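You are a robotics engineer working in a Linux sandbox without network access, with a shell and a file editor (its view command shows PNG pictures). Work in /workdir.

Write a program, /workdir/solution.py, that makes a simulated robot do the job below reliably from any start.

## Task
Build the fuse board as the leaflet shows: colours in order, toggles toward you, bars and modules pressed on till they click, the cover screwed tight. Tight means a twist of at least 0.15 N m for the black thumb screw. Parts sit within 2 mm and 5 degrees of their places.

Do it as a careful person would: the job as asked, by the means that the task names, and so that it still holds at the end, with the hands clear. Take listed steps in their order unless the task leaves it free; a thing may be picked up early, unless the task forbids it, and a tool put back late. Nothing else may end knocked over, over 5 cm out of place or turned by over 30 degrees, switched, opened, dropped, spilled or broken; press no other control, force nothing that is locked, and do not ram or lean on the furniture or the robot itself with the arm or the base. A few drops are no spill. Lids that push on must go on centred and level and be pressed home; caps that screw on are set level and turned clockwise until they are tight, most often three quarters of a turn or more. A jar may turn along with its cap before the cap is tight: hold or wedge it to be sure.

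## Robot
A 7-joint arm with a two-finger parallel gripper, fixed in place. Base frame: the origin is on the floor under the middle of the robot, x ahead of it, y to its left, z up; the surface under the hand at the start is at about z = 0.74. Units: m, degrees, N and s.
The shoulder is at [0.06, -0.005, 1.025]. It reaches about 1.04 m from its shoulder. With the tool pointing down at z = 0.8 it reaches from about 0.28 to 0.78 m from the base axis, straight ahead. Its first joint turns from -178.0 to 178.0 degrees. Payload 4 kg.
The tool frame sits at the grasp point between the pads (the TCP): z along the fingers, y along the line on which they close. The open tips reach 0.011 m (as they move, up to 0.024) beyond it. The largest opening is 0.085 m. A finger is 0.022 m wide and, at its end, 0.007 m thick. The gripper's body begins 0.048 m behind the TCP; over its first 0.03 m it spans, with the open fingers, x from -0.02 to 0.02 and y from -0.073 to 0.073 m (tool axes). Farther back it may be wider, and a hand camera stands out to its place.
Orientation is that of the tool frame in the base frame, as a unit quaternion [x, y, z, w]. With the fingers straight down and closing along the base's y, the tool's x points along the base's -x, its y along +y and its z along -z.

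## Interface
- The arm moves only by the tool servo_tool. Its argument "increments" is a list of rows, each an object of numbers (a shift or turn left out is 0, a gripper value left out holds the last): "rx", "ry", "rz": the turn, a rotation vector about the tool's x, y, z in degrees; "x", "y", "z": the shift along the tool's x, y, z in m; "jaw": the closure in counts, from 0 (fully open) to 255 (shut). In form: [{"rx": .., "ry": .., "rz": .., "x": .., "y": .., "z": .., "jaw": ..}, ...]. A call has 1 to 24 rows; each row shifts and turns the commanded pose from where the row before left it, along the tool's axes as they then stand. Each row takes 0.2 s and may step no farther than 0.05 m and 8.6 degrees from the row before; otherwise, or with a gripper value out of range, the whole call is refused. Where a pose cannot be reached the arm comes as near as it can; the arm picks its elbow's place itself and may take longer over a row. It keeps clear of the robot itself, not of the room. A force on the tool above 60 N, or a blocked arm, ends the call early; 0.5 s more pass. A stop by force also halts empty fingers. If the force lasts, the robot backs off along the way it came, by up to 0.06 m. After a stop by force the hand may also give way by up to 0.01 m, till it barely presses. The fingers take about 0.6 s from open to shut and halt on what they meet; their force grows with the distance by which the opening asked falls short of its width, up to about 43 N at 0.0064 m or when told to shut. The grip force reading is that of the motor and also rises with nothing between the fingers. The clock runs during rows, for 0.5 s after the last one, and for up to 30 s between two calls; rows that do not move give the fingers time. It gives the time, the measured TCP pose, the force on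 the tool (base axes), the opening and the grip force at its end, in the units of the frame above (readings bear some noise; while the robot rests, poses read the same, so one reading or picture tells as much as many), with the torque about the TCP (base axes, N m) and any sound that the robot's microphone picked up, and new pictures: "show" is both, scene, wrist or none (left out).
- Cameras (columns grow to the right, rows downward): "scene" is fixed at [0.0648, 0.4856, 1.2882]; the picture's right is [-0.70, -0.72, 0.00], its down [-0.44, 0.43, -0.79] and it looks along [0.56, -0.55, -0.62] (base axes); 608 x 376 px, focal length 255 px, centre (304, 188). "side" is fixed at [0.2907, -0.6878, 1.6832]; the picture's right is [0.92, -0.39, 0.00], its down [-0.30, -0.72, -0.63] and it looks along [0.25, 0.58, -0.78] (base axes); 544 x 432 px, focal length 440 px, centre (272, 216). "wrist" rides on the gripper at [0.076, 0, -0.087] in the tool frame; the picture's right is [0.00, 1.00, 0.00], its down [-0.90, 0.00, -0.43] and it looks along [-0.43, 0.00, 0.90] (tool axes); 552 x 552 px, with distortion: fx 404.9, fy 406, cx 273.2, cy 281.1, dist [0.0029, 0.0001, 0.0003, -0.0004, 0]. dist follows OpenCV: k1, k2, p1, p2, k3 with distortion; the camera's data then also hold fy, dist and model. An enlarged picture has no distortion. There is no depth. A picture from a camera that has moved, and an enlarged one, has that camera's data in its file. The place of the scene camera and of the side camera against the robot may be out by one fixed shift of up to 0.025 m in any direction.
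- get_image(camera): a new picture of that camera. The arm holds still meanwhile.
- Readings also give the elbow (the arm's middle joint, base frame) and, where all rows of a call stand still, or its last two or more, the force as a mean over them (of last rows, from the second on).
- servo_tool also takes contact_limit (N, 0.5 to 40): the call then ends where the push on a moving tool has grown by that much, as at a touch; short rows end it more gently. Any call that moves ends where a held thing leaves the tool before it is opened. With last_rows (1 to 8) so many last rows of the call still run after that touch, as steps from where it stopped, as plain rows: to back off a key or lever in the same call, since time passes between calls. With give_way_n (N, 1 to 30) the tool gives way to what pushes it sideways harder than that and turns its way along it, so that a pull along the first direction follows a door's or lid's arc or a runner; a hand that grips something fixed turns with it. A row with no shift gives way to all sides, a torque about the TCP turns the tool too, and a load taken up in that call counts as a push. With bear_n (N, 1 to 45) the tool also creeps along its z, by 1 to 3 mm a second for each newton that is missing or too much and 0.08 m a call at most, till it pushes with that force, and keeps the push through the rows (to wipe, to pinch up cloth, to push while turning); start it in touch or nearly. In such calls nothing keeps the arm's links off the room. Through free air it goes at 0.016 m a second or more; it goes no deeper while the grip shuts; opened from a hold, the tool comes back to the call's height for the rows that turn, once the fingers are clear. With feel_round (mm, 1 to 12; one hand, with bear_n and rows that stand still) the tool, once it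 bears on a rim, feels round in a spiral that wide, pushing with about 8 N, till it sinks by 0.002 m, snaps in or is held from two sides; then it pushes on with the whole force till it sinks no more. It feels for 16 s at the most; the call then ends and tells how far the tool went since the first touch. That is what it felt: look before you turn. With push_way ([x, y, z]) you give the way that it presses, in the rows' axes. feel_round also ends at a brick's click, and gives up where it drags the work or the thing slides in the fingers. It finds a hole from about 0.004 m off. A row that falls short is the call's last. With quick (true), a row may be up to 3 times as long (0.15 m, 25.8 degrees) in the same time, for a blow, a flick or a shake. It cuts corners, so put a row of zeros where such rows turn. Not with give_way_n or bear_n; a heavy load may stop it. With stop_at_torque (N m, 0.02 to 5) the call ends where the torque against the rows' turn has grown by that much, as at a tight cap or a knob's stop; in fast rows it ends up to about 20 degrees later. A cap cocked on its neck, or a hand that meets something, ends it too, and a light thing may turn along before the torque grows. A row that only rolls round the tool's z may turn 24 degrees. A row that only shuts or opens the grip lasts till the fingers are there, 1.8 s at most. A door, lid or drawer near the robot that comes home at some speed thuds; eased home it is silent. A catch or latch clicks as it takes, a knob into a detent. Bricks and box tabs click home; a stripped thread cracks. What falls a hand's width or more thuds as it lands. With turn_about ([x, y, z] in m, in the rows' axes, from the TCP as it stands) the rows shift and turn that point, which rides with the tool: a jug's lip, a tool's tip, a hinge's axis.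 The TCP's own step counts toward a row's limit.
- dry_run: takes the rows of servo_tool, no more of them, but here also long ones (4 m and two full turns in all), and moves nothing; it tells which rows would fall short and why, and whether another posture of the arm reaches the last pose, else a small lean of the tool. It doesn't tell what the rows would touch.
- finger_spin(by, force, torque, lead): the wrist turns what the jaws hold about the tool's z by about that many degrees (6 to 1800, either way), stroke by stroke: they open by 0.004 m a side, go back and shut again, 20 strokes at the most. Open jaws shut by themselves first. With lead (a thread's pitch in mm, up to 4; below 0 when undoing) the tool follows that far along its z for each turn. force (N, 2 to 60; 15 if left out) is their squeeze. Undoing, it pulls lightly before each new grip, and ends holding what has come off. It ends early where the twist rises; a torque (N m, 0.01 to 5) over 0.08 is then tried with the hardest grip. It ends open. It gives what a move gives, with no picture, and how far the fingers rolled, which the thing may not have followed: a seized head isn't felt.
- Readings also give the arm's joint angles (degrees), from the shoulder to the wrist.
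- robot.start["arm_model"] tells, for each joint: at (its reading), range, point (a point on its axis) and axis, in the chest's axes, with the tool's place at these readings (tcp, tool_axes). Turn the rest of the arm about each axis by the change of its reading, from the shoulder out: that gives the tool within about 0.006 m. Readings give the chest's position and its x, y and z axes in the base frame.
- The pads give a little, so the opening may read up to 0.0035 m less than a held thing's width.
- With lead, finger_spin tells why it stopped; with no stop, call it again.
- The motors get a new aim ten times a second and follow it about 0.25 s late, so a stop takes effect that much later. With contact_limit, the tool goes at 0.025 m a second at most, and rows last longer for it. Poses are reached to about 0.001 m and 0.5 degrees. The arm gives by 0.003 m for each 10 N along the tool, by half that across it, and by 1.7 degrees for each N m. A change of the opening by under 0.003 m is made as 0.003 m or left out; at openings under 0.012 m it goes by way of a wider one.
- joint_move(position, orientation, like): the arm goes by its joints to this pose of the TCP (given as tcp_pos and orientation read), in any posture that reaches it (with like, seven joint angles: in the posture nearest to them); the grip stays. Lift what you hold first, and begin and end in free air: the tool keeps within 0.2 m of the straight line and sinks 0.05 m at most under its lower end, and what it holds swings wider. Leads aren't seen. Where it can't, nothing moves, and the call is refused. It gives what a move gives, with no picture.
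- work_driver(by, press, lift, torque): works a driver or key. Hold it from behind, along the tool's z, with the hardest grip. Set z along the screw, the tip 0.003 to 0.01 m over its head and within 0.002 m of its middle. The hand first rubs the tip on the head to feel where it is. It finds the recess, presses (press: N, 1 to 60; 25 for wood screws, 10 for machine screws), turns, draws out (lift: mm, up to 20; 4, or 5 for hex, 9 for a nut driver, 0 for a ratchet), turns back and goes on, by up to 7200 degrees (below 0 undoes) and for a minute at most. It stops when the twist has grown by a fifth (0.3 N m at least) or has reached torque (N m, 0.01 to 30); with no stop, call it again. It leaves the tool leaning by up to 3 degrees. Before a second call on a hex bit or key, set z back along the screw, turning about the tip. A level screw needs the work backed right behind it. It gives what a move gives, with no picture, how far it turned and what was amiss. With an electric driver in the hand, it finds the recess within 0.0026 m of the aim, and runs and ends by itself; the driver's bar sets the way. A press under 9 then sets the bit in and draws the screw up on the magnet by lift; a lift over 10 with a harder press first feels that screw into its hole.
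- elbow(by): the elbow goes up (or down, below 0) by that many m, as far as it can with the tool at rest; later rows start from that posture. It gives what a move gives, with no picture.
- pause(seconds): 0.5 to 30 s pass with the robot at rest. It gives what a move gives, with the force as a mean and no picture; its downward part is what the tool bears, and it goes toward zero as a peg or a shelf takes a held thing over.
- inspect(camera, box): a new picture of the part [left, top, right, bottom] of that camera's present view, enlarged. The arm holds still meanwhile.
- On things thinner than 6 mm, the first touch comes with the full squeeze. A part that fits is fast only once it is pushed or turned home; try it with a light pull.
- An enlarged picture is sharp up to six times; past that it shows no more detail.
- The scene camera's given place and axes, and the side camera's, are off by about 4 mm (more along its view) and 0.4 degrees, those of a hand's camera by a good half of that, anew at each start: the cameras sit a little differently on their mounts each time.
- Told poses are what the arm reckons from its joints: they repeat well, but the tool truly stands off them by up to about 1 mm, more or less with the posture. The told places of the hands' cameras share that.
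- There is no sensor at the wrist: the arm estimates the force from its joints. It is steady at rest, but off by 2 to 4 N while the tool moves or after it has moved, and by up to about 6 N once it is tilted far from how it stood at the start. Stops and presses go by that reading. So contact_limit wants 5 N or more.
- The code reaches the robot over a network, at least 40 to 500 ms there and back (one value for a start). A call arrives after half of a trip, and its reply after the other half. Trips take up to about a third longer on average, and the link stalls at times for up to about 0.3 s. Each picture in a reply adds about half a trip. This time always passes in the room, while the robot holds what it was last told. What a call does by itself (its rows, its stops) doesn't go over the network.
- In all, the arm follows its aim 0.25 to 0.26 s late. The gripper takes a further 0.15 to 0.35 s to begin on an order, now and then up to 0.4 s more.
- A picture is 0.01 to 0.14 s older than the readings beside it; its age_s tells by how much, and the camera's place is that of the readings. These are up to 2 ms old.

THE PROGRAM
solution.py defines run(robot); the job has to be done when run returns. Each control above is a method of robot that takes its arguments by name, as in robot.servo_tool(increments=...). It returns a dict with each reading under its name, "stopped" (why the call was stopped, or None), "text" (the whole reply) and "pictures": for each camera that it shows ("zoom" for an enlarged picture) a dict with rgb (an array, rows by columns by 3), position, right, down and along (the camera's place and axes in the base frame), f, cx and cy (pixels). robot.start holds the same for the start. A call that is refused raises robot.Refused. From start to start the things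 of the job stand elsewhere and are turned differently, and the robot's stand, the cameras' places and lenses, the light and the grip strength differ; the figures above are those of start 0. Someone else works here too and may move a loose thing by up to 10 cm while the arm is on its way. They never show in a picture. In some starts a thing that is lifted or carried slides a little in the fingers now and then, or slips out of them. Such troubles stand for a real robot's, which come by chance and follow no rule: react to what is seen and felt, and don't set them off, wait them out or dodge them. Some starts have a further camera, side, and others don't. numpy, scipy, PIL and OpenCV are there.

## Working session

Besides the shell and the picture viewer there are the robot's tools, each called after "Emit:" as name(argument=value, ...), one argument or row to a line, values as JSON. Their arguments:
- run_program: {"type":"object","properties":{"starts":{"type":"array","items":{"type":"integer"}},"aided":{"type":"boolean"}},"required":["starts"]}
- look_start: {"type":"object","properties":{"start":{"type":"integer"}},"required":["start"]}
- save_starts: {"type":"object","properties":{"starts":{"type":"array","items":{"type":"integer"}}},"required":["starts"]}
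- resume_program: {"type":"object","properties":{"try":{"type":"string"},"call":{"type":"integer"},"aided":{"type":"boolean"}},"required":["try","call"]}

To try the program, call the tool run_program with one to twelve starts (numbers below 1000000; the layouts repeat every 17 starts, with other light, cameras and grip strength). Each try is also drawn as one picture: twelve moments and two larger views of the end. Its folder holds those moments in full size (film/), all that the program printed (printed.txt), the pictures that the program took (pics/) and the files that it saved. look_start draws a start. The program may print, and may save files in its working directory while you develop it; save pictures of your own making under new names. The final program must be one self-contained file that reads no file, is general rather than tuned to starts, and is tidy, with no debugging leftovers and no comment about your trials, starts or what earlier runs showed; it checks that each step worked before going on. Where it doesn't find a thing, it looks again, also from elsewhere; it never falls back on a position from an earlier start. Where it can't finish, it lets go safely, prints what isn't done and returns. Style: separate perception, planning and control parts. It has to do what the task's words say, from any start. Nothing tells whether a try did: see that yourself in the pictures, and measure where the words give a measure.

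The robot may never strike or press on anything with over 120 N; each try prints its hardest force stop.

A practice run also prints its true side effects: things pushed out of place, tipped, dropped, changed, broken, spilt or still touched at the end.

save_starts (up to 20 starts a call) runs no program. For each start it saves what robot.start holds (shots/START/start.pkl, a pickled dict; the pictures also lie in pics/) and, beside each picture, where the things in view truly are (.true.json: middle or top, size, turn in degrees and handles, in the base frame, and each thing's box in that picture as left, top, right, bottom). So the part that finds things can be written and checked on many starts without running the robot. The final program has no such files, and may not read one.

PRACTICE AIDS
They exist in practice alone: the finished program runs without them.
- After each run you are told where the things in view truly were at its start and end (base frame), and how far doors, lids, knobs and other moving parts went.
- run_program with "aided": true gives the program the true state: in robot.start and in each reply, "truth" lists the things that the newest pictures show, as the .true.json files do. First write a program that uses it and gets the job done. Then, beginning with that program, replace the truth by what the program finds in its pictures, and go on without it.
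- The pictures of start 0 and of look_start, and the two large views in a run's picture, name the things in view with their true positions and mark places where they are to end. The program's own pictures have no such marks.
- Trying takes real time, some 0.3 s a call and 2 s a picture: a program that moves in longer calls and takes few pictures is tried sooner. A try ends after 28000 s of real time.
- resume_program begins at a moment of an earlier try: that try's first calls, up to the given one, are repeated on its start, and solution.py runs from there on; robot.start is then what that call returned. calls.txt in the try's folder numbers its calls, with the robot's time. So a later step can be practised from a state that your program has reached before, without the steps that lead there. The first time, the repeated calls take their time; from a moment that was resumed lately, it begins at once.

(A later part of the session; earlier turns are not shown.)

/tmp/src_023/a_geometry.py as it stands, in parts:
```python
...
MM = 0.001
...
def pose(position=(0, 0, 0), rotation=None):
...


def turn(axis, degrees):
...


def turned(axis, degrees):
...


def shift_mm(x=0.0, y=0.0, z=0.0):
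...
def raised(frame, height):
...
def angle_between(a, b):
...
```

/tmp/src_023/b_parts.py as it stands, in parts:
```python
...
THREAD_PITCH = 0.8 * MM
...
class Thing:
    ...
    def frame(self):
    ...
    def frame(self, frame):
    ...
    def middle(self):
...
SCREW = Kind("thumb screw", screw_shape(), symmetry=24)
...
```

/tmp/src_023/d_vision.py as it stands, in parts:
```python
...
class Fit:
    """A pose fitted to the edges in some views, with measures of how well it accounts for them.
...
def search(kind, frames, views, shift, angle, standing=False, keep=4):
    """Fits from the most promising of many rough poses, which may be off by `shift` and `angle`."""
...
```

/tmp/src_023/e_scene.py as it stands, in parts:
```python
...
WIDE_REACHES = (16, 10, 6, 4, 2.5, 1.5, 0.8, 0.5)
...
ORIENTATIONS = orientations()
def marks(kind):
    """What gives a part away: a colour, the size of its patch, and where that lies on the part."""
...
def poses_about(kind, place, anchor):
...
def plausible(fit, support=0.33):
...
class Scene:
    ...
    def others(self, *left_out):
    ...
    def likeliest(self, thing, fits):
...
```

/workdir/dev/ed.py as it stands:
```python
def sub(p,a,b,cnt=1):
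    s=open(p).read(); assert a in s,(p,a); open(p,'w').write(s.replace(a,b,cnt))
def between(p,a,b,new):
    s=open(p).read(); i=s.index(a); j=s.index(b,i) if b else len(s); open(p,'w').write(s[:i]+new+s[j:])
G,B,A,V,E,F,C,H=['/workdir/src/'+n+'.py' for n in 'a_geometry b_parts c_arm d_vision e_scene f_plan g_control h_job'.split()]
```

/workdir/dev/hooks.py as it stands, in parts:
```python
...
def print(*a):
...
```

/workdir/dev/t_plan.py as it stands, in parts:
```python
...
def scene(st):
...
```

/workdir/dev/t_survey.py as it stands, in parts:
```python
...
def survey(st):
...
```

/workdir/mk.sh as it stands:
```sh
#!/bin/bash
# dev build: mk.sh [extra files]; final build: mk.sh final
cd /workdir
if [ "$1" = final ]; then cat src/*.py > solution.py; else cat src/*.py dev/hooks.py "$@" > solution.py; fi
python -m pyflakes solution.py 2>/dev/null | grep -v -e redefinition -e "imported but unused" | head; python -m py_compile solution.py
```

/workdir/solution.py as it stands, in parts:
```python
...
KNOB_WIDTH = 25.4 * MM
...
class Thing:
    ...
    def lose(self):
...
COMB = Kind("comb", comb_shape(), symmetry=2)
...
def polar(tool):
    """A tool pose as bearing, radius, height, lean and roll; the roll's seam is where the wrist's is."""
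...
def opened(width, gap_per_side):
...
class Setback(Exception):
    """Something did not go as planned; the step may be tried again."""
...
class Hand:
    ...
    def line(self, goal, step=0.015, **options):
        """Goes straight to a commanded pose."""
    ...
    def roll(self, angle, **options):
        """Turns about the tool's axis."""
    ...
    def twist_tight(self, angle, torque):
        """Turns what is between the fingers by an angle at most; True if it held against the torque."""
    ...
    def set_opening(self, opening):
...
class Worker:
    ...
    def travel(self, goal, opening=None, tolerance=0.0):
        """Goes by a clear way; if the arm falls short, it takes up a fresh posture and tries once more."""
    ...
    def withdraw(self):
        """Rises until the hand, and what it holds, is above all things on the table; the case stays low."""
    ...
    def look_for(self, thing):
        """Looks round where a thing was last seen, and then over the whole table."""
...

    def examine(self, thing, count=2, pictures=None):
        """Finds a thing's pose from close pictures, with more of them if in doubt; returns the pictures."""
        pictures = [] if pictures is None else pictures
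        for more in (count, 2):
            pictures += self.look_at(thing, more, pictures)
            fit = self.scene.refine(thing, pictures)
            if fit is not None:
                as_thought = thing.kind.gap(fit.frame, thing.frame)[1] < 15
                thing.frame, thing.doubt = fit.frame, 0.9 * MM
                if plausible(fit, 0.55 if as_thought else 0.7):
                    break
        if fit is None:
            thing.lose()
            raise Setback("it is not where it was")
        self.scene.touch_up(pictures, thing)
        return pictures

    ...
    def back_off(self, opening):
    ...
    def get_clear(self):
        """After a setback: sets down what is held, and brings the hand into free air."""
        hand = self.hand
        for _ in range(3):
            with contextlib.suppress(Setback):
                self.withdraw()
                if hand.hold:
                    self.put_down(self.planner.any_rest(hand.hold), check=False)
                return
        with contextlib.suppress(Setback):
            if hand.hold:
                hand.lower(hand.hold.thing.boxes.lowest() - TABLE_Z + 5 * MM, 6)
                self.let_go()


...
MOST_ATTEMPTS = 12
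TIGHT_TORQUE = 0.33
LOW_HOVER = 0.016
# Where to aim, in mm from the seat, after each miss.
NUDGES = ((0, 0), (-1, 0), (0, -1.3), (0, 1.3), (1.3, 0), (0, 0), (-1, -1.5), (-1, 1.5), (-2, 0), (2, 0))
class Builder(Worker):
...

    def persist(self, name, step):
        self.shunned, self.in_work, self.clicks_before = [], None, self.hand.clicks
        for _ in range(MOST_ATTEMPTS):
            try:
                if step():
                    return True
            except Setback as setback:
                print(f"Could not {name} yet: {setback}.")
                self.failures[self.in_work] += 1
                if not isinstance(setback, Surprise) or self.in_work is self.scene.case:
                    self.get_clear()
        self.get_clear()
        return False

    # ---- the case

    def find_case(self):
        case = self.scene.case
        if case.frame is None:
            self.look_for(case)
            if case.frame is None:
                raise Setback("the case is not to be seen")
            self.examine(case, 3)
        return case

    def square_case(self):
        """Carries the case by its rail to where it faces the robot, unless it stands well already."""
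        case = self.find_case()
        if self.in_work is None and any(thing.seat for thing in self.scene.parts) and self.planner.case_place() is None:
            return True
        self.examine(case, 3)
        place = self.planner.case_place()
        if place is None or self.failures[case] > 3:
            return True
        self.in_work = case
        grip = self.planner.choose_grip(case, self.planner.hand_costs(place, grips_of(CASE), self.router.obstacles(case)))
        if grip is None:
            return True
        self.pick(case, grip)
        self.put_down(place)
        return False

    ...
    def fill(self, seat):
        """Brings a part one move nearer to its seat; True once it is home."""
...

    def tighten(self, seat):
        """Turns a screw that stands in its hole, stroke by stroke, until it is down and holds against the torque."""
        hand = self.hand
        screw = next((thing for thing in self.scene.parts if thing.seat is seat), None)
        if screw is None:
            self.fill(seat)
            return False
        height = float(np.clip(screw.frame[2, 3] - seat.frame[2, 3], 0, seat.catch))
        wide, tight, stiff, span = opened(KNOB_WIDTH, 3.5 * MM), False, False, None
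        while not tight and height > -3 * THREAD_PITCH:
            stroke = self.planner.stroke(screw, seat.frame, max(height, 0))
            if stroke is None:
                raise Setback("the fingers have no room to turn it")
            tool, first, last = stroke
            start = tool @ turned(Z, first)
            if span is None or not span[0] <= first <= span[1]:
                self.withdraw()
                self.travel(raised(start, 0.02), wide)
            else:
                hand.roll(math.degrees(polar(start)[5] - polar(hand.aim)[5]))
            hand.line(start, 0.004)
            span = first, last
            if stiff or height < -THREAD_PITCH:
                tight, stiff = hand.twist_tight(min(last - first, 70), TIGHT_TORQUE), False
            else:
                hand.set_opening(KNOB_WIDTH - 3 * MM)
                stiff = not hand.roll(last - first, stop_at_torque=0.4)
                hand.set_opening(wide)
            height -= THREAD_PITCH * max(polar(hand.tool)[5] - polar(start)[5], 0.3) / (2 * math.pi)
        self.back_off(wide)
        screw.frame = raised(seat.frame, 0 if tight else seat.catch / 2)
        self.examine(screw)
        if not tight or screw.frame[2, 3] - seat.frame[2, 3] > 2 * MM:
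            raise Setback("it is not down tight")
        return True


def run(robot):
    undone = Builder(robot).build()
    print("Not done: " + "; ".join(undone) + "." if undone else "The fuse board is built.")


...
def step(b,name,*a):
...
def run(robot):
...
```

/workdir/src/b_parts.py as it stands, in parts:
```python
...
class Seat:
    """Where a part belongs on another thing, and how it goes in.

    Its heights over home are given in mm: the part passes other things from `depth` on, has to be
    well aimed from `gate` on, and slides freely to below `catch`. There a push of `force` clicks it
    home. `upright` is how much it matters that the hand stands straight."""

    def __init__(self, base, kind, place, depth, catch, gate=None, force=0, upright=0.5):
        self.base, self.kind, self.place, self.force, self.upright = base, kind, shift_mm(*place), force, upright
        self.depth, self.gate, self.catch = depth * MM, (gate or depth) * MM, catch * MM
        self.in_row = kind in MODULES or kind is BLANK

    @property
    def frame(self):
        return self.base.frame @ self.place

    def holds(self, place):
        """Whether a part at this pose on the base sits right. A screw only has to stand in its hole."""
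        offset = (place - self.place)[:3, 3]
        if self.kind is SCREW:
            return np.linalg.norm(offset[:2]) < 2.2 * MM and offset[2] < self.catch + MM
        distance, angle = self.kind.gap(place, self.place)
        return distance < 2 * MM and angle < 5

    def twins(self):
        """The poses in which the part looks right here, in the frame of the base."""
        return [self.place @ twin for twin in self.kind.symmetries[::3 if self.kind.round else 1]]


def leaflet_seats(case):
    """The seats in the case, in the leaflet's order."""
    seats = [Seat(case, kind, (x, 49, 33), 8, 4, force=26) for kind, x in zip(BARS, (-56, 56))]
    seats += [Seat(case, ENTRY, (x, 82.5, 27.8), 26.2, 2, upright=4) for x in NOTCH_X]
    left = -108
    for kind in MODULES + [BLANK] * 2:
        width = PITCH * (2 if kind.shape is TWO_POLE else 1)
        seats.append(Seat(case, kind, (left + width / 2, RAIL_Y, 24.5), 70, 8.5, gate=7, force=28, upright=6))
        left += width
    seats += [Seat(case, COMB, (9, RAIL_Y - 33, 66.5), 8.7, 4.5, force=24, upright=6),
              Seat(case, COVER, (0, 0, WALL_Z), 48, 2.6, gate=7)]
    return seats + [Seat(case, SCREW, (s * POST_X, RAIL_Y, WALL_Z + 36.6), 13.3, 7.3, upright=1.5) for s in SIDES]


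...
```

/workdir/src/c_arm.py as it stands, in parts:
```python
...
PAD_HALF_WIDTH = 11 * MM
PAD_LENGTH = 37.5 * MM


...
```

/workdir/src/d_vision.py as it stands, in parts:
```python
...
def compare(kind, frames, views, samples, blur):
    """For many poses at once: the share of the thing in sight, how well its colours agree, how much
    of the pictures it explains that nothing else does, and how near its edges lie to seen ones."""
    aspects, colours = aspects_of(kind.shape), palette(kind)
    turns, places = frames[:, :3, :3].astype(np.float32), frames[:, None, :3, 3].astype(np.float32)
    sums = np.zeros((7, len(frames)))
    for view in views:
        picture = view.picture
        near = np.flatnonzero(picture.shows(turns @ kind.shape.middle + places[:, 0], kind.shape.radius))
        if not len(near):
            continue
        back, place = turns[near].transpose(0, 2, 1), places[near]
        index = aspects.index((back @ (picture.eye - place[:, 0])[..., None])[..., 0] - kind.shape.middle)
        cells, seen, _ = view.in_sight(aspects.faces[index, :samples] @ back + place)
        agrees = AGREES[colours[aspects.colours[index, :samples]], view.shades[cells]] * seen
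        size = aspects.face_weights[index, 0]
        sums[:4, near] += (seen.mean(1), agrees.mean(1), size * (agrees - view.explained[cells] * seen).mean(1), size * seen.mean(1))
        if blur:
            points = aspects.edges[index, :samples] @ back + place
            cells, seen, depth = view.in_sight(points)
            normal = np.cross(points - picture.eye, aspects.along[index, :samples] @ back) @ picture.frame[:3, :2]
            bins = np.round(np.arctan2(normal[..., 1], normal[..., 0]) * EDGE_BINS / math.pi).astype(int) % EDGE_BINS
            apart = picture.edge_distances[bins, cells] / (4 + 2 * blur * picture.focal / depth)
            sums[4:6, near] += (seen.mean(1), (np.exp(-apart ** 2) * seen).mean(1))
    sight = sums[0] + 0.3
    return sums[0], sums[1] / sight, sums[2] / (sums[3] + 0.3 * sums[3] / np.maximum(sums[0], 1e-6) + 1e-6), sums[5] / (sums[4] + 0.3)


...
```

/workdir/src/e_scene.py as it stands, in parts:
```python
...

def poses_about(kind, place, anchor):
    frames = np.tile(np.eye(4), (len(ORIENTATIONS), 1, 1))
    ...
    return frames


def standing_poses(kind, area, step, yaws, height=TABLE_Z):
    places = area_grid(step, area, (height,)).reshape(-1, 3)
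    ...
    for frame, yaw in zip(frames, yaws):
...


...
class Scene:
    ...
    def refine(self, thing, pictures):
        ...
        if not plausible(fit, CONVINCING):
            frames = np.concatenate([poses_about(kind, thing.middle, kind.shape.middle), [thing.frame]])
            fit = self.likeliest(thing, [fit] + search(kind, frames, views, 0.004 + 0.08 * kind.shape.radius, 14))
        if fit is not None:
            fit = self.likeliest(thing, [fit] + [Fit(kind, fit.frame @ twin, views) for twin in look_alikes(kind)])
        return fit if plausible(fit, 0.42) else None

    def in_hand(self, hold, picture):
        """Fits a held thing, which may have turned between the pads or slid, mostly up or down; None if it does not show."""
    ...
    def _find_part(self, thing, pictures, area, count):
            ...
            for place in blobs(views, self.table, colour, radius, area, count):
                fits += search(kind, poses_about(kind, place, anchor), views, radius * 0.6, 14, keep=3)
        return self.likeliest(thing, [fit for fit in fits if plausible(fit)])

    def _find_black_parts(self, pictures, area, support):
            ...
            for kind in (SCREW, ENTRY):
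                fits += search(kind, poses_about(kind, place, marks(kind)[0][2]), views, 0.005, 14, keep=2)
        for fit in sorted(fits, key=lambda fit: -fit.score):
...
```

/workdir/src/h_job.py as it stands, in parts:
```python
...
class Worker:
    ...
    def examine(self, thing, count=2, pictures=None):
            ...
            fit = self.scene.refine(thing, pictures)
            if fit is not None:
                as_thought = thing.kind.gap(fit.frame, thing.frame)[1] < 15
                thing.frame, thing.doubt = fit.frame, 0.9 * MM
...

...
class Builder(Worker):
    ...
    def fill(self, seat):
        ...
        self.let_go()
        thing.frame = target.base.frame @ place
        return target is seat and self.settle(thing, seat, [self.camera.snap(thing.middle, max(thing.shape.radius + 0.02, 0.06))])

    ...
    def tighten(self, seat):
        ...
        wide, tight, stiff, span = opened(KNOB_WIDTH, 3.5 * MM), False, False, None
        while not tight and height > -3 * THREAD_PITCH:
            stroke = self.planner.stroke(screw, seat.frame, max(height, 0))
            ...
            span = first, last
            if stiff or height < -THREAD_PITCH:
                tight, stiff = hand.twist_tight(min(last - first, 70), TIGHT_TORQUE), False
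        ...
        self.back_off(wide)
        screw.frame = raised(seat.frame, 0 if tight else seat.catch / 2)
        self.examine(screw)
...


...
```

```bash
cd /workdir && cat > /tmp/e1.py <<'EOF'
exec(open('/workdir/dev/ed.py').read())
sub(B,'''    well aimed from `gate` on, and slides freely to below `catch`. There a push of `force` clicks it
    home. `upright` is how much it matters that the hand stands straight."""

    def __init__(self, base, kind, place, depth, catch, gate=None, force=0, upright=0.5):
        self.base, self.kind, self.place, self.force, self.upright = base, kind, shift_mm(*place), force, upright
        self.depth, self.gate, self.catch = depth * MM, (gate or depth) * MM, catch * MM
''','''    well aimed from `gate` on, and slides freely to below `catch`. There a push of `force` clicks it
    home, or its thread keeps it standing `proud`. `upright` is how much it matters that the hand stands straight."""

    def __init__(self, base, kind, place, depth, catch, gate=None, force=0, proud=0, upright=0.5):
        self.base, self.kind, self.place, self.force, self.upright = base, kind, shift_mm(*place), force, upright
        self.depth, self.gate, self.catch, self.proud = depth * MM, (gate or depth) * MM, catch * MM, proud * MM
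''')
sub(B,'13.3, 7.3, upright=1.5)','13.3, 8.2, proud=5, upright=1.5)')
sub(H,'thing.frame = target.base.frame @ place\n','thing.frame = raised(target.base.frame @ place, target.proud)\n')
sub(H,'height > -3 * THREAD_PITCH','height > -4 * THREAD_PITCH')
sub(H,'if stiff or height < -THREAD_PITCH:','if stiff or height < -3 * THREAD_PITCH:')
sub(H,'raised(seat.frame, 0 if tight else seat.catch / 2)','raised(seat.frame, 0 if tight else seat.proud / 2)')
sub(E,'''            fit = self.likeliest(thing, [fit] + search(kind, frames, views, 0.004 + 0.08 * kind.shape.radius, 14))
''','''            standing = [pose(thing.middle) @ turned(X, angle) @ pose(-kind.shape.middle) for angle in (0, 180) if kind.round]
            fit = self.likeliest(thing, [fit] + search(kind, frames, views, 0.004 + 0.08 * kind.shape.radius, 14)
                                 + [Fit(kind, frame, views, reaches=WIDE_REACHES[2:]) for frame in standing])
''')
sub(E,'''        return fit if plausible(fit, 0.42) else None

    def in_hand''','''        return fit if plausible(fit, 0.42) or (plausible(fit) and fit.agreement > 0.75 and fit.news > 0.55) else None

    def in_hand''')
sub(A,'PAD_LENGTH = 37.5 * MM\n','')
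sub(V,'np.zeros((7, len(frames)))','np.zeros((6, len(frames)))')
EOF
python /tmp/e1.py && python dev/t_ref.py | grep -E "^023|refine"; grep -n "PAD_LENGTH" -r src dev | head -3
```

```text
023_start71 [ 320.5 -439.9  740.4 -160.2   -0.2   -0.2]
 refine [ 320.5 -438.9  739.4 -160.    -0.4   -0.3] sight4.0 agr0.82 new0.64 sup0.40 mk1.00 sc2.76
023_start71 [ 321.1 -440.   740.4 -159.8   -0.    -0. ]
 refine [ 320.4 -438.6  739.6 -159.5   -0.3   -0.3] sight4.0 agr0.82 new0.66 sup0.39 mk1.00 sc2.76
023_start73 [389.3 224.  754.2 160.4 -14.2  39.6]
 refine [392.8 228.4 751.7  -4.8   0.1  -0.2] sight5.0 agr0.89 new0.53 sup0.67 mk1.00 sc3.26
023_start73 [387.2 223.8 755.  -45.4  -6.5 -47.7]
 refine [392.3 228.4 751.7  -4.7   0.    0.1] sight5.0 agr0.88 new0.53 sup0.68 mk1.00 sc3.27
```

```bash
cd /workdir && ls dev; ls runs | wc -l; du -sh runs; df -h /workdir | tail -1; for f in dev/t_surv*.py dev/t_stock*.py; do [ -f $f ] && echo "## $f" && cat $f; done
```

```text
base.py
base2.py
e1.py
e2.py
ed.py
frames
he0.npy
hooks.py
ins.py
lg.sh
lib.py
lq.sh
m_case.py
m_fing.py
m_fing2.py
m_leaf.py
m_mod.py
m_rect.py
m_rest.py
m_rest2.py
m_rest3.py
m_tray.py
mfit.py
mont.py
show.py
t1.py
t2.py
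t_b.py
t_bias.py
t_cal.py
t_dim.py
t_first.py
t_first2.py
t_hold.py
t_list.py
t_plan.py
t_q.py
t_ref.py
t_survey.py
tri.py
x1.py
x2.py
x3.py
x30.py
61
4.8G	runs
/dev/vda        252G  6.4G   75G   8% /
## dev/t_survey.py
exec(open('/workdir/dev/lib.py').read())
import json
def truth(st):
    t=json.load(open(glob.glob(f'/workdir/shots/{st%17}/pics/*scene.true.json')[0])); return t if isinstance(t,list) else t['things']
def survey(st):
    S=load('0',f'start{st}'); M=mount(S); t=time.time(); C=camera_correction(pic(S[12],M)); t1=time.time()
    if C is None: print('NO CORRECTION'); C=np.eye(4)
    P=[pic(p,M,C) for p in S[1:11]]; g=colour_gains(P); P=[pic(p,M,C,g) for p in S[1:12]]
    sc=Scene(); grid,bare=mat_map(P[:10]); sc.table=Table(grid[bare][:,:2]); sc.take_stock(P)
    print(st,'C',twist(C)[:3]*1000,np.degrees(twist(C)[3:]),'t',round(t1-t,1),round(time.time()-t1,1))
    return sc,P
def report(st,sc,verbose):
    tr=truth(st)
    for th in sc.things:
        f=getattr(th,'fit',None) if th.frame is not None else None; e=''; bad=th.frame is None
        c=[k for k in tr if all(w in k['name'] for w in th.kind.name.split()) and th.kind not in (COVER_TRAY,)]
        if c and f:
            mid=carry(f.frame,th.shape.middle); k=min(c,key=lambda k:np.linalg.norm(mid-k['centre'])); d=np.linalg.norm(mid-k['centre'])*1000; tl=angle_between(f.frame[:3,2],Z)-k.get('tilt',0)
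            e=f'err {d:.1f} tilt {tl:.0f}'; bad|=d>4 or abs(tl)>8
        if f: bad|=f.support<0.42
        if verbose or bad: print('  ','BAD' if bad else '   ',th.kind.name.ljust(20),'none' if f is None else f'{ypr(f.frame)} sight {f.sight:.1f} agr {f.agreement:.2f} new {f.news:.2f} sup {f.support:.2f} mk {f.marked:.2f} {e}')
if __name__=='__main__':
    for st in eval(sys.argv[1]):
        sc,P=survey(st); report(st,sc,len(sys.argv)>2)
        pickle.dump([t.frame for t in sc.things],open(f'/tmp/frames{st}.pkl','wb'))
        V=sc.views(P)
        cv2.imwrite(f'/workdir/v/s{st}.png',np.hstack([overlay(P[i],[(t.kind,t.frame) for t in sc.others()],1,V[i]) for i in ((3,6,1,8) if P[0].eye[1]<0 else (1,8,3,6))])[...,::-1])
```

```bash
cd /workdir && cp -r src /tmp/src_024a && cat > /tmp/e2.py <<'EOF'
exec(open('/workdir/dev/ed.py').read())
between(E,'def poses_about(','def standing_poses','''def fits_about(kind, place, anchor, views, shift, keep, guesses=()):
    """Fits of a part, turned any way, whose point `anchor` lies near a place. A round one is also tried on either end."""
    def frames(rotations):
        return np.array([pose(place - rotation @ anchor, rotation) for rotation in rotations])

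    ends = frames([np.eye(3), turn(X, 180)] if kind.round else [])
    return (search(kind, np.array([*frames(ORIENTATIONS), *guesses]), views, shift, 14, keep=keep)
            + [Fit(kind, frame, views, reaches=WIDE_REACHES[2:]) for frame in ends])


''')
between(E,'            frames = np.concatenate([poses_about(kind, thing.middle','        if fit is not None:\n            fit = self.likeliest(thing, [fit] + [Fit(kind, fit.frame @ twin',
'''            others = fits_about(kind, thing.middle, kind.shape.middle, views, 0.004 + 0.08 * kind.shape.radius, 4, [thing.frame])
            fit = self.likeliest(thing, [fit] + others)
''')
sub(E,'search(kind, poses_about(kind, place, anchor), views, radius * 0.6, 14, keep=3)','fits_about(kind, place, anchor, views, radius * 0.6, 3)')
sub(E,'search(kind, poses_about(kind, place, marks(kind)[0][2]), views, 0.005, 14, keep=2)','fits_about(kind, place, marks(kind)[0][2], views, 0.005, 2)')
EOF
python /tmp/e2.py && grep -n poses_about src/*.py; python dev/t_ref.py | grep -E "refine"
cat > dev/t_black.py <<'EOF'
import sys
src=open('/workdir/dev/t_survey.py').read().split("if __name__")[0]
if len(sys.argv)>2: src=src.replace("exec(open('/workdir/dev/lib.py').read())","exec(open('/workdir/dev/lib.py').read().replace('/workdir/src/','%s/'))"%sys.argv[2])
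exec(src)
import io,contextlib
for st in eval(sys.argv[1]):
    with contextlib.redirect_stdout(io.StringIO()): sc,P=survey(st)
    print(st,'missing',[t.kind.name for t in sc.things if t.frame is None],' '.join(f"{(t.middle*1000).round().astype(int)}/{angle_between(t.frame[:3,2],Z):.0f}/{t.doubt*1000:.0f}" for t in sorted([t for t in sc.others() if t.kind is SCREW],key=lambda t:round(t.middle[0],2))),flush=True)
EOF
(python dev/t_black.py 'range(17,34)' /tmp/src_023 > /tmp/old.txt &  python dev/t_black.py 'range(17,34)' > /tmp/new.txt; wait); paste -d'\n' /tmp/old.txt /tmp/new.txt
```

```text
 refine [ 320.5 -438.9  739.4 -160.    -0.4   -0.3] sight4.0 agr0.82 new0.64 sup0.40 mk1.00 sc2.76
 refine [ 320.4 -438.6  739.6 -159.5   -0.3   -0.3] sight4.0 agr0.82 new0.66 sup0.39 mk1.00 sc2.76
 refine [392.8 228.4 751.7  -4.8   0.1  -0.2] sight5.0 agr0.89 new0.53 sup0.67 mk1.00 sc3.26
 refine [392.3 228.4 751.7  -4.7   0.    0.1] sight5.0 agr0.88 new0.53 sup0.68 mk1.00 sc3.27
17 missing [] [547 274 765]/2/2 [572 104 766]/37/2
17 missing [] [547 274 765]/2/2 [570 109 765]/2/2
18 missing [] [502  55 755]/4/2 [553 108 761]/90/2
18 missing [] [502  55 755]/4/2 [553 108 761]/90/2
19 missing [] [439 137 757]/5/2 [499 443 755]/5/2
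19 missing [] [439 137 757]/5/2 [499 443 755]/5/2
20 missing [] [412  79 755]/3/2 [473 290 756]/3/2
20 missing [] [412  79 755]/3/2 [473 290 756]/2/2
21 missing [] [444 118 756]/30/2 [509 164 764]/3/2
21 missing [] [448 119 754]/1/2 [509 164 764]/3/2
22 missing [] [391 230 754]/11/2 [430 439 760]/50/2
22 missing [] [392 229 754]/4/2 [431 434 756]/6/2
23 missing [] [491 165 755]/1/2 [550 121 764]/5/2
23 missing [] [491 165 755]/1/2 [550 122 764]/2/2
24 missing [] [477 183 755]/6/2 [527 312 755]/2/2
24 missing [] [477 183 755]/6/2 [528 312 755]/1/2
25 missing [] [429 178 756]/5/2 [462 373 757]/24/2
25 missing [] [429 178 756]/5/2 [465 372 756]/1/2
26 missing [] [455 367 755]/5/2 [481 177 755]/11/2
26 missing [] [455 367 755]/3/2 [479 177 755]/1/2
27 missing [] [394  38 756]/2/2 [455 319 764]/4/2
27 missing [] [394  38 756]/2/2 [455 319 764]/4/2
28 missing [] [549 356 765]/4/2 [559 103 764]/2/2
28 missing [] [549 356 765]/4/2 [559 103 764]/1/2
29 missing [] [487  58 755]/4/2 [529 267 765]/5/2
29 missing [] [487  58 755]/4/2 [529 267 765]/5/2
30 missing [] [466 243 748]/60/2 [473 146 756]/9/2
30 missing [] [466 243 748]/60/2 [474 146 755]/2/2
31 missing [] [386 -26 754]/3/2 [483 296 755]/4/2
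31 missing [] [386 -26 754]/3/2 [483 296 754]/4/2
32 missing [] [358 126 756]/23/2 [416 295 755]/8/2
32 missing [] [360 129 755]/3/2 [416 295 755]/8/2
33 missing [] [481 203 755]/5/2 [521 105 755]/3/2
33 missing [] [481 202 755]/3/2 [521 105 755]/3/2
```

```bash
cd /workdir && grep -l Traceback runs/*/log.txt; grep -h "^!!" runs/02[0-3]_*/log.txt | sed -e 's/^!! #[0-9]* //' | sed -E 's/(black|yellow|blue|orange|purple|green) breaker/breaker/; s/(blue|green) bar/bar/' | sort | uniq -c | sort -rn | cut -c1-160 | head -70
```

```text
runs/011_start25/log.txt
runs/012_start25/log.txt
runs/015_start25/log.txt
runs/017_start25/log.txt
runs/019_start36/log.txt
runs/019_start48/log.txt
     18 Could not tighten the thumb screw yet: it is not down tight.
     13 The fuse board is built.
     13 Could not fit the breaker yet: the arm fell short.
     13 Could not fit the blank yet: the arm fell short.
      8 Could not fit the blank yet: it slid in the fingers.
      7 Could not fit the comb yet: it slid in the fingers.
      7 Could not fit the bar yet: it slid in the fingers.
      6 Could not fit the thumb screw yet: it is not where it was.
      6 Could not fit the breaker yet: it slid in the fingers.
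      5 Could not fit the blank yet: it slipped out of the fingers.
      4 Could not fit the thumb screw yet: it slid in the fingers.
      4 Could not fit the cable entry yet: it slid in the fingers.
      3 Could not fit the comb yet: it slipped out of the fingers.
      3 Could not fit the breaker yet: the case is not where it was.
      3 Could not fit the breaker yet: it slipped out of the fingers.
      3 Could not fit the blank yet: there is no clear way.
      3 Could not fit the blank yet: it is not where it was.
      2 Could not fit the red isolator yet: it slipped out of the fingers.
      2 Could not fit the cable entry yet: the case is not where it was.
      2 Could not fit the bar yet: it slipped out of the fingers.
      1 Not done: fit the blank; fit the comb; fit the cover; fit the thumb screw; fit the thumb screw; tighten the thumb screw; tighten the thumb screw.
      1 Not done: fit the blank; fit the blank; fit the comb; fit the cover; fit the thumb screw; fit the thumb screw; tighten the thumb screw; tighten the thum
      1 Not done: fit the bar; fit the cable entry; fit the cable entry; fit the cable entry; fit the cable entry; stand the case facing the robot; fit the red 
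      1 Could not stand the case facing the robot yet: it slipped out of the fingers.
      1 Could not fit the red isolator yet: it slid in the fingers.
      1 Could not fit the cover yet: it slid in the fingers.
      1 Could not fit the comb yet: there is no clear way.
      1 Could not fit the cable entry yet: it slipped out of the fingers.
      1 Could not fit the breaker yet: there is no clear way.
      1 Could not fit the bar yet: there is no clear way.
      1 Could not fit the bar yet: the case is not where it was.
      1 Could not fit the bar yet: it is not where it was.
```

```bash
cd /workdir && for f in $(grep -l -E "not where it was|has been moved" runs/019_*/log.txt runs/02[0-3]_*/log.txt); do awk -v f=$f '/^== /{s=$0} /^   #[0-9]+ [0-9]+s/{t=$2} /^!!.*(not where it was|has been moved)/{print f, t, $0}' $f | cut -c6-130; done
```

```text
019_start35/log.txt 314s !! #158 Could not fit the green bar yet: it is not where it was.
019_start35/log.txt 1536s !! #825 Could not fit the comb yet: it is not where it was.
019_start38/log.txt 238s !! #113 Could not fit the green bar yet: it is not where it was.
019_start40/log.txt 1592s !! #814 Could not fit the comb yet: it is not where it was.
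019_start42/log.txt 1410s !! #699 Could not fit the thumb screw yet: it is not where it was.
019_start42/log.txt 1455s !! #718 Could not fit the thumb screw yet: it is not where it was.
020_start53/log.txt 386s !! #177 Could not fit the green bar yet: the case is not where it was.
020_start58/log.txt 1324s !! #649 Could not fit the green breaker yet: the case is not where it was.
020_start61/log.txt 1312s !! #694 Could not fit the purple breaker yet: the case is not where it was.
020_start61/log.txt 1890s !! #1019 Could not fit the thumb screw yet: it is not where it was.
020_start62/log.txt 1640s !! #764 Could not fit the green breaker yet: the case is not where it was.
020_start62/log.txt 2375s !! #1109 Could not fit the thumb screw yet: it is not where it was.
020_start64/log.txt 477s !! #220 Could not fit the cable entry yet: the case is not where it was.
021_start53/log.txt 358s !! #173 Could not fit the cable entry yet: the case is not where it was.
023_start68/log.txt 1544s !! #861 Could not fit the thumb screw yet: it is not where it was.
023_start70/log.txt 1870s !! #903 Could not fit the thumb screw yet: it is not where it was.
023_start71/log.txt 1191s !! #606 Could not fit the blank yet: it is not where it was.
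023_start71/log.txt 1397s !! #700 Could not fit the blank yet: it is not where it was.
023_start73/log.txt 1613s !! #892 Could not fit the thumb screw yet: it is not where it was.
023_start73/log.txt 1659s !! #912 Could not fit the thumb screw yet: it is not where it was.
023_start77/log.txt 221s !! #81 Could not fit the blue bar yet: it is not where it was.
023_start82/log.txt 1109s !! #556 Could not fit the blank yet: it is not where it was.
```

```bash
cd /workdir && for p in 020_start53:177 020_start58:649 020_start61:694 020_start62:764 020_start64:220 021_start53:173; do r=${p%:*}; n=${p#*:}; echo "-- $p"; grep -n -E "line_up|review|refine case|^!! #$n " runs/$r/log.txt | grep -B1 -A2 "!! #$n " | cut -c1-190; done; for p in 023_start68:861 023_start70:903 023_start77:81 023_start82:556 019_start35:158 019_start38:113 020_start61:1019 020_start62:1109; do r=${p%:*}; n=${p#*:}; echo "-- $p"; grep -n -E "review|refine|^!! #$n " runs/$r/log.txt | grep -B1 -A2 "!! #$n " | cut -c1-190; done
```

```text
-- 020_start53:177
153: line_up lean29 sight0.12 agr0.27 sup0.69 case [569.9  -9.4 -90. ] doubt0.4
201:!! #177 Could not fit the green bar yet: the case is not where it was.
207: review [179, 183, 185] [('case', array([570.9, -12. , 739.6, -87.6,  -0. ,  -0. ])), ('blue bar', array([617.5,  46. , 772.6, -87.6,  -0. ,  -0. ]))]
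211: refine case [187, 189, 191] [570.9 -12.  739.6 -87.6  -0.   -0. ] -> [570.9 -11.9 739.6 -87.6   0.   -0. ] sight2.8 agr0.81 new0.74 sup0.65 mk1.00
-- 020_start58:649
573: line_up lean6 sight0.34 agr0.44 sup0.49 case [461.6 -30.1 -90. ] doubt0.4
744:!! #649 Could not fit the green breaker yet: the case is not where it was.
748: review [651, 653, 655] [('case', array([460.6, -30.1, 739.7, -89.9,   0. ,  -0. ])), ('red isolator', array([438.5,  59.9, 764.3, -89.9,   0. ,  -0. ])), ('teal leakage module', array([
753: refine case [657, 659, 662] [460.6 -30.1 739.7 -89.9   0.   -0. ] -> [461.3 -30.1 739.9 -89.9  -0.    0. ] sight1.5 agr0.72 new0.66 sup0.58 mk1.00
-- 020_start61:694
766: line_up lean10 sight0.37 agr0.45 sup0.45 case [ 541.  -120.9  -89.7] doubt0.9
772:!! #694 Could not fit the purple breaker yet: the case is not where it was.
777: review [696, 698, 701] [('case', array([ 539.5, -120.4,  739.8,  -89.7,   -0. ,   -0. ])), ('red isolator', array([517.1, -30.5, 764.2, -89.7,  -0. ,  -0. ])), ('teal leakage module', a
782: refine case [703, 706, 708] [ 539.5 -120.4  739.8  -89.7   -0.    -0. ] -> [ 540.7 -120.5  738.9  -89.6    0.     0. ] sight1.5 agr0.68 new0.57 sup0.62 mk1.00
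-- 020_start62:764
858: line_up lean22 sight0.28 agr0.42 sup0.42 case [518.  -78.7 -89.8] doubt1.0
864:!! #764 Could not fit the green breaker yet: the case is not where it was.
868: review [766, 768, 770] [('case', array([519.6, -80.8, 739.1, -90.2,  -0. ,   0. ])), ('red isolator', array([498. ,   9.3, 763.6, -90.2,  -0. ,   0. ])), ('teal leakage module', array([
873: refine case [772, 775, 777] [519.6 -80.8 739.1 -90.2  -0.    0. ] -> [519.  -80.  739.  -90.2   0.   -0. ] sight1.5 agr0.73 new0.66 sup0.62 mk1.00
-- 020_start64:220
208: line_up lean1 sight0.20 agr0.39 sup0.74 case [ 419.9  -21.1 -109.9] doubt0.4
240:!! #220 Could not fit the cable entry yet: the case is not where it was.
244: review [222, 224, 226] [('case', array([ 420.8,  -20.9,  739.7, -109.8,    0. ,   -0. ])), ('blue bar', array([ 485.9,   15.2,  772.7, -109.8,    0. ,   -0. ])), ('green bar', array([44
248: refine case [228, 230, 232] [ 420.8  -20.9  739.7 -109.8    0.    -0. ] -> [ 420.7  -20.8  740.4 -109.9    0.     0. ] sight2.4 agr0.76 new0.69 sup0.67 mk1.00
-- 021_start53:173
43: line_up lean29 sight0.12 agr0.25 sup0.66 case [569.8  -9.6 -90. ] doubt0.4
82:!! #173 Could not fit the cable entry yet: the case is not where it was.
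86: review [175, 177, 179] [('case', array([563.7, -10.6, 739.2, -88.6,  -0. ,   0. ])), ('blue bar', array([611.4,  46.6, 772.2, -88.6,  -0. ,   0. ])), ('green bar', array([614. , -65.4, 7
90: refine case [181, 183, 185] [563.7 -10.6 739.2 -88.6  -0.    0. ] -> [563.7 -10.4 739.5 -88.6   0.   -0. ] sight2.5 agr0.80 new0.75 sup0.67 mk1.00
-- 023_start68:861
976: refine thumb screw [850, 853, 855, 859, 861] [ 568.4  109.3  761.7 -172.5    0.    -0.1] -> None
977:!! #861 Could not fit the thumb screw yet: it is not where it was.
982: review [864, 866, 868] [('thumb screw', array([624.1,  75. , 751.7,  67.6, -28.1,  89.1]))]
987: refine thumb screw [870, 872, 875] [624.1  75.  751.7  67.6 -28.1  89.1] -> [623.6  75.5 752.3  67.6 -39.9  89.3] sight3.0 agr0.84 new0.55 sup0.54 mk1.00
-- 023_start70:903
1015: refine thumb screw [894, 896, 898, 901, 903] [499.5 444.  753.9  96.5  -3.   -1.1] -> None
1016:!! #903 Could not fit the thumb screw yet: it is not where it was.
1022: review [906, 909, 911] [('thumb screw', array([566.6, 504.1, 752.1, 129.4, -36.3,  91. ]))]
1026: refine thumb screw [913, 915, 917] [566.6 504.1 752.1 129.4 -36.3  91. ] -> [566.3 503.9 752.8 130.  -18.2  88.9] sight3.0 agr0.82 new0.46 sup0.55 mk1.00
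-- 023_start77:81
91: refine blue bar [74, 76, 78, 81] [ 567.5 -155.8  750.8 -109.4   -6.    92.7] -> None
92:!! #81 Could not fit the blue bar yet: it is not where it was.
97: review [84, 86, 88] [('blue bar', array([589.8, -66. , 745.2,  68.5,   0. , -92.3]))]
100: refine blue bar [90, 92] [589.8 -66.  745.2  68.5   0.  -92.3] -> [589.1 -66.2 746.   68.5   0.1 -90.2] sight2.0 agr0.80 new0.76 sup0.74 mk0.97
-- 023_start82:556
644: refine blank [549, 551, 554, 556] [ 738.7  117.5  752.1 -179.6   78.2  -81.5] -> None
645:!! #556 Could not fit the blank yet: it is not where it was.
650: review [559, 561, 563] [('blank', array([798.7, 160.8, 748.2,  94.5, -89.2,  -1.3]))]
654: refine blank [565, 568] [798.7 160.8 748.2  94.5 -89.2  -1.3] -> [799.1 159.6 746.9  97.  -89.   -3.7] sight2.0 agr0.77 new0.72 sup0.66 mk1.00
-- 019_start35:158
180: refine green bar [151, 153, 156, 158] [ 475.5 -503.   760.7   17.3   11.9 -124. ] -> None
181:!! #158 Could not fit the green bar yet: it is not where it was.
188: review [162, 165, 167] [('green bar', array([ 476.1, -505.2,  746.2, -156.8,   -0.1,   91.8]))]
191: refine green bar [169, 171] [ 476.1 -505.2  746.2 -156.8   -0.1   91.8] -> [ 475.9 -505.1  747.1 -156.7   -0.2   90.3] sight2.0 agr0.81 new0.78 sup0.79 mk0.98
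-- 019_start38:113
124: refine green bar [107, 109, 111, 113] [ 409.3 -431.2  745.7  -39.2   -0.1  -89.8] -> None
125:!! #113 Could not fit the green bar yet: it is not where it was.
132: review [117, 120, 122] [('green bar', array([ 412.9, -352.2,  744.6,  142. ,   -0.1,   88. ]))]
135: refine green bar [124, 126] [ 412.9 -352.2  744.6  142.    -0.1   88. ] -> [ 412.2 -354.   746.6  142.1   -0.2   90.3] sight2.0 agr0.81 new0.80 sup0.72 mk0.98
-- 020_start61:1019
1137: refine thumb screw [1010, 1012, 1014, 1016, 1019] [452.4 321.5 762.8   3.2  17.6  20.1] -> None
1138:!! #1019 Could not fit the thumb screw yet: it is not where it was.
1144: review [1022, 1025, 1027] [('thumb screw', array([422.7, 312.4, 745.1,  35.8, -38.9,  45.9]))]
1149: refine thumb screw [1029, 1031, 1034] [422.7 312.4 745.1  35.8 -38.9  45.9] -> [421.9 313.2 746.5  27.9 -30.4  51. ] sight3.0 agr0.86 new0.54 sup0.49 mk1.00
-- 020_start62:1109
1240: refine thumb screw [1100, 1102, 1104, 1106, 1109] [542.5 409.1 743.   28.7  29.5 -55.2] -> None
1241:!! #1109 Could not fit the thumb screw yet: it is not where it was.
1246: review [1112, 1114, 1116] [('thumb screw', array([ 540.6,  424.5,  755.7, -160.3,    1.1,  176.6]))]
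1251: refine thumb screw [1118, 1121, 1123] [ 540.6  424.5  755.7 -160.3    1.1  176.6] -> [ 539.8  424.5  756.1   -5.6   -0.1 -179.8] sight3.0 agr0.87 new0.62 sup0.45 mk1.00
```

```bash
cd /workdir && cat > /tmp/e3.py <<'EOF'
exec(open('/workdir/dev/ed.py').read())
between(H,'    # ---- the case\n','    def square_case','''    # ---- the case

''')
sub(H,'''    def examine(self, thing, count=2, pictures=None):''','''    def find(self, thing):
        """Makes sure that a large thing's place is known."""
        if thing.frame is None:
            self.look_for(thing)
            if thing.frame is None:
                raise Setback(f"the {thing.kind.name} is not to be seen")
            self.examine(thing, 3)
        return thing

    def examine(self, thing, count=2, pictures=None):''')
sub(H,'case = self.find_case()','case = self.find(self.scene.case)')
sub(H,'''        self.find_case()
''','''        self.find(seat.base)
        if seat.kind is COMB:
            self.find(self.scene.module_tray)
''')
between(H,'    def persist(self','    # ---- the case','''    def persist(self, name, step):
        """Tries a step until it is done. Whatever goes wrong, the hand is brought clear before it goes on."""
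        self.shunned, self.in_work, self.clicks_before = [], None, self.hand.clicks
        for _ in range(MOST_ATTEMPTS):
            try:
                if step():
                    return True
            except Exception as setback:
                print(f"Could not {name} yet: {setback}.")
                self.failures[self.in_work] += 1
                if not isinstance(setback, Surprise) or self.in_work is self.scene.case:
                    self.get_clear()
        self.get_clear()
        return False

''')
sub(H,'with contextlib.suppress(Setback):','with contextlib.suppress(Exception):',2)
between(H,'    def tighten(self, seat):','def run(robot)','''    def tighten(self, seat):
        """Turns a screw that stands in its hole until it holds against the torque, and sees that it is down."""
        screw = next((thing for thing in self.scene.parts if thing.seat is seat), None)
        if screw is None:
            self.fill(seat)
            return False
        self.find(seat.base)
        tight = self.turn_down(screw, seat, float(np.clip(self.screw_height(screw, seat), 0, seat.catch)))
        screw.frame = raised(seat.frame, 0 if tight else seat.proud / 2)
        if self.screw_height(screw, seat) > 2 * MM or not tight:
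            raise Setback("it is not down tight")
        return True

    def screw_height(self, screw, seat):
        """How high over home a screw stands, from close pictures."""
        self.examine(screw)
        offset = (screw.frame - seat.frame)[:3, 3]
        if np.linalg.norm(offset[:2]) > 6 * MM:
            screw.lose()
            raise Setback("it does not stand in its hole")
        return offset[2]

    def turn_down(self, screw, seat, height):
        """Turns a screw stroke by stroke, by some more than its height asks; True if it held against the torque."""
        hand = self.hand
        wide, tight, stiff, span = opened(KNOB_WIDTH, 3.5 * MM), False, False, None
        while not tight and height > -4 * THREAD_PITCH:
            stroke = self.planner.stroke(screw, seat.frame, max(height, 0))
            if stroke is None:
                raise Setback("the fingers have no room to turn it")
            tool, first, last = stroke
            start = tool @ turned(Z, first)
            if span is None or not span[0] <= first <= span[1]:
                self.withdraw()
                self.travel(raised(start, 0.02), wide)
            else:
                hand.roll(math.degrees(polar(start)[5] - polar(hand.aim)[5]))
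            hand.line(start, 0.004)
            span = first, last
            if stiff or height < -3 * THREAD_PITCH:
                tight, stiff = hand.twist_tight(min(last - first, 70), TIGHT_TORQUE), False
            else:
                hand.set_opening(KNOB_WIDTH - 3 * MM)
                stiff = not hand.roll(last - first, stop_at_torque=STIFF_TORQUE)
                hand.set_opening(wide)
            height -= THREAD_PITCH * max(polar(hand.tool)[5] - polar(start)[5], 0.3) / (2 * math.pi)
        self.back_off(wide)
        return tight


''')
sub(H,'TIGHT_TORQUE = 0.33\n','TIGHT_TORQUE = 0.33\nSTIFF_TORQUE = 0.4\n')
EOF
python /tmp/e3.py && ./mk.sh final && python - <<'EOF'
import ast,re,collections
s=open('/workdir/solution.py').read(); t=ast.parse(s)
words=collections.Counter(re.findall(r'[A-Za-z_]\w*',s))
names=set()
for n in ast.walk(t):
    if isinstance(n,(ast.FunctionDef,ast.ClassDef)):
        names.add(n.name)
        if isinstance(n,ast.FunctionDef):
            body=' '.join(ast.unparse(b) for b in n.body)
            for a in n.args.args+n.args.kwonlyargs:
                if a.arg!='self' and not re.search(r'\b'+a.arg+r'\b',body): print('unused arg',n.name,a.arg)
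    if isinstance(n,ast.Name) and isinstance(n.ctx,ast.Store): names.add(n.id)
    if isinstance(n,ast.Attribute) and isinstance(n.ctx,ast.Store): names.add(n.attr)
print('once:',[n for n in names if words[n]<2])
loads=collections.Counter(n.attr for n in ast.walk(t) if isinstance(n,ast.Attribute) and isinstance(n.ctx,ast.Load))
print('attr never read:',{n.attr for n in ast.walk(t) if isinstance(n,ast.Attribute) and isinstance(n.ctx,ast.Store) and not loads[n.attr]})
print('longest',max(map(len,s.split('\n'))),'lines',s.count('\n'),'over 130:',sum(len(l)>130 for l in s.split('\n')))
EOF
python -m pyflakes solution.py; grep -n "#" solution.py | grep -v "====" | cut -c1-140
```

```text
once: ['__add__']
attr never read: set()
longest 141 lines 2694 over 130: 7
19:# Geometry: poses are 4 x 4 matrices, shapes are unions of convex solids
304:# The kit, in mm. Each part's z points up as it is fitted, and its y to the rear of the case
573:# The robot's own body: gripper outline and arm kinematics
695:# Perception: pictures, and the fitting of shapes to their colours and edges
698:# How each shade looks to the camera, in light and in shadow.
714:# How well each colour of a surface agrees with each shade seen in its place.
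875:# A tone curve that lifts the contrast within dark things.
1153:# Perception: the scene, and how things are found in it
1485:# Planning: how things can be held
1580:# Planning: routes through free air
1729:# Planning: from where a thing lies to its seat, by way of the mat if it has to be turned
1930:# Control: the hand and its camera
2114:# Control: going, looking and handling
2129:    # ---- going
2172:    # ---- looking
2291:    # ---- handling
2393:# The job
2400:# Where to aim, in mm from the seat, after each miss.
2450:    # ---- the case
2469:    # ---- from the table to the hand
2504:    # ---- from the hand to the seat
2640:    # ---- the screws
python3.13: No module named pyflakes
```

```bash
cd /workdir && awk 'length>125{print FILENAME":"FNR": "$0}' src/*.py
```

```text
src/b_parts.py:83:         solids += [prism([(s * 1.85, 25.7), (s * 7, 25.7), (s * 7, 0), (s * 3.6, 0), (s * 1.85, 3.1)], 0, (-15, 15), "black"),
src/c_arm.py:81:         cosines = (frames[:, :3, 2] * unit(wrist)).sum(1), (span ** 2 + self.fore ** 2 - self.upper ** 2) / (2 * span * self.fore)
src/d_vision.py:284:         picks = chosen[np.searchsorted(np.cumsum(share) / share.sum(), (np.arange(self.COUNT) * 0.618034 + random.random()) % 1)]
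src/d_vision.py:308:         sums[:4, near] += (seen.mean(1), agrees.mean(1), size * (agrees - view.explained[cells] * seen).mean(1), size * seen.mean(1))
src/d_vision.py:317:     return sums[0], sums[1] / sight, sums[2] / (sums[3] + 0.3 * sums[3] / np.maximum(sums[0], 1e-6) + 1e-6), sums[5] / (sums[4] + 0.3)
src/d_vision.py:344:         spreads = [np.eye(3) * (0.3 * MM) ** 2 + np.outer(ray, ray) * (size_error / kind.shape.radius) ** 2 for ray in self.rays]
src/d_vision.py:387:         self.support = float((fine * np.exp(-((misses - slopes @ step) / scales) ** 2 / 2) * counts).sum() / (counts.sum() + 10))
src/e_scene.py:238:             others = fits_about(kind, thing.middle, kind.shape.middle, views, 0.004 + 0.08 * kind.shape.radius, 4, [thing.frame])
src/e_scene.py:277:             tray, spots = self.module_tray, [shift_mm(x, y, 9) @ turned(Z, yaw) for x, y, _ in MODULE_NESTS for yaw in (0, 180)]
src/f_plan.py:55:     ticks = [[low / 2 + high / 2] if k == axis else np.arange(low + MM / 2, high, MM) for k, (low, high) in enumerate(ranges)]
src/f_plan.py:195:         detours = ([self.via(tool, base + lift, r) for tool, r in ((start, 1), (start, radius), (goal, radius), (goal, 1))] + [goal]
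src/f_plan.py:214:         return not len(tools) or (self.arm.bend(tools).min() > least_bend and np.isfinite(self.arm.strain(tools[::3])).mean() > 0.8)
src/f_plan.py:398:         free = post.clearance([pose(spot) for spot in spots], self.scene.obstacles(hold.thing), 0.3) - 0.6 * kind.shape.radius
src/g_control.py:183:         return Picture(np.ascontiguousarray(data["rgb"]), told @ self.correction, data["f"], (data["cx"] - 0.5, data["cy"] - 0.5),
src/h_job.py:41:         rest, straight = unpolar([(bearing, radius, 1.06, 0, slant, np.clip(roll, -1.6, 1.6)) for radius, slant in ((0.42, 0), (0.6, -0.8))])
src/h_job.py:59:         camera = pose(turn(Z, bearing) @ (radius, 0, height) + ARM_AXIS, turn(Z, bearing) @ turn(Y, -slant) @ np.c_[-Y, -X, -Z])
src/h_job.py:87:         pictures = [Picture(p.rgb, p.frame @ camera.correction, p.focal, p.centre, p.tool, p.opening, camera.gains) for p in pictures]
src/h_job.py:122:         for tool in self.router.viewpoints(thing, self.camera.mount, self.hand.hold, self.hand.aim, count, [p.eye for p in before]):
src/h_job.py:186:         fit = Fit(thing.kind, thing.frame, self.scene.views([picture], thing), UNMOVED, pose(thing.middle), (2.5, 1.5, 0.8, 0.5))
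src/h_job.py:415:         return target is seat and self.settle(thing, seat, [self.camera.snap(thing.middle, max(thing.shape.radius + 0.02, 0.06))])
src/h_job.py:427:             hand.line(raised(hand.aim, base.frame[2, 3] + place[2, 3] + seat.depth + 0.012 - hand.hold.thing.frame[2, 3]), 0.005)
```

```bash
cd /workdir && awk 'length>120 && length<=125{print FILENAME":"FNR": "$0}' src/*.py
```

```text
src/b_parts.py:64:     nose = frustum([(half_width, 22.5, 42), (half_width, 22.5, 68), (half_width - bevel[0], 22.5 - bevel[1], 70)], colour)
src/b_parts.py:66:         frustum([(half_width - 1.2, foot - 1.8, 0), (half_width, foot, 2.7), (half_width, foot, 6)], colour, y=s * middle)
src/b_parts.py:264:     return seats + [Seat(case, SCREW, (s * POST_X, RAIL_Y, WALL_Z + 36.6), 13.3, 8.2, proud=5, upright=1.5) for s in SIDES]
src/c_arm.py:111:         return joints[best], np.where((room[best] < self.MARGINS).any(-1) | (spare < 0.006) | (bend < -15), np.inf, strain)
src/d_vision.py:70:         self.across, self.down = ((np.arange(size, dtype=np.float32) - np.float32(c)) / np.float32(focal) for c in centre)
src/e_scene.py:66:     inner, outer, a, b = np.sqrt(k / 700), np.sqrt(1 - k / 700), 2 * math.pi * k / math.sqrt(2), 2 * math.pi * k / 1.5337512
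src/e_scene.py:105:     """Fits of a part, turned any way, whose point `anchor` lies near a place. A round one is also tried on either end."""
src/e_scene.py:167:         return self.case.frame is not None and (abs(carry(inverse(self.case.frame), thing.middle)[:2]) < (0.14, 0.09)).all()
src/e_scene.py:245:         """Fits a held thing, which may have turned between the pads or slid, mostly up or down; None if it does not show."""
src/f_plan.py:206:             aside = np.linalg.norm(offsets[..., :2, 3], axis=2) + 0.07 * np.linalg.norm(offsets[..., :3, :3], axis=(2, 3))
src/f_plan.py:231:         costs[laden_boxes(FULL_OPENING, hold).clearance(tools, self.obstacles(hold and hold.thing), 0.03) < 0.022] = np.inf
src/f_plan.py:282:             for opening, poses in [(width, tools), (wide, tools), (wide, backed(tools, 0.012)), (wide, backed(tools, 0.035)),
src/f_plan.py:417:         frames = np.array([pose(spot, rotation) for rotation in (turn(Z, -90 + askew) for askew in ASKEW) for spot in spots])
src/g_control.py:65:                 rows.append(dict(zip(("x", "y", "z", "rx", "ry", "rz"), np.r_[step[:3], np.degrees(step[3:])].tolist())))
src/g_control.py:179:         data = self.hand.robot.inspect(camera="wrist", box=[left, top, left + 2 * half, top + 2 * half])["pictures"]["zoom"]
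src/h_job.py:29:             if corners and (hand.follow(corners, opening, 0.5 if heavy else 1.0) or gap(hand.tool, goal)[0] < tolerance):
src/h_job.py:222:         return hand.steer(tool, tool[:3, 2], 2) or gap(hand.tool, tool)[0] < 2 * MM or hand.steer(tool, tool[:3, 2], 1, 10)
src/h_job.py:315:             ("tighten the thumb screw", functools.partial(self.tighten, seat)) for seat in self.seats if seat.kind is SCREW]
src/h_job.py:352:         grip = self.planner.choose_grip(case, self.planner.hand_costs(place, grips_of(CASE), self.router.obstacles(case)))
src/h_job.py:387:         grip = self.planner.choose_grip(thing, self.planner.rest_costs(thing, grips_of(thing.kind)).min(0), self.shunned)
src/h_job.py:449:                 hand.line(raised(hand.aim, home[2, 3] + seat.gate + LOW_HOVER - hand.aim[2, 3]), 0.004, contact_limit=12)
src/h_job.py:473:         """Lowers the held thing as far as it goes freely, feeling for the way if need be; True if that is far enough."""
src/h_job.py:504:         """Presses on a part that stands in its holes but has not clicked, with shut fingers; False if that cannot help."""
src/h_job.py:506:         if seat.in_row or not seat.force or self.clicked or distance > 7 * MM or angle > 8 or self.failures[thing, seat] > 2:
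```

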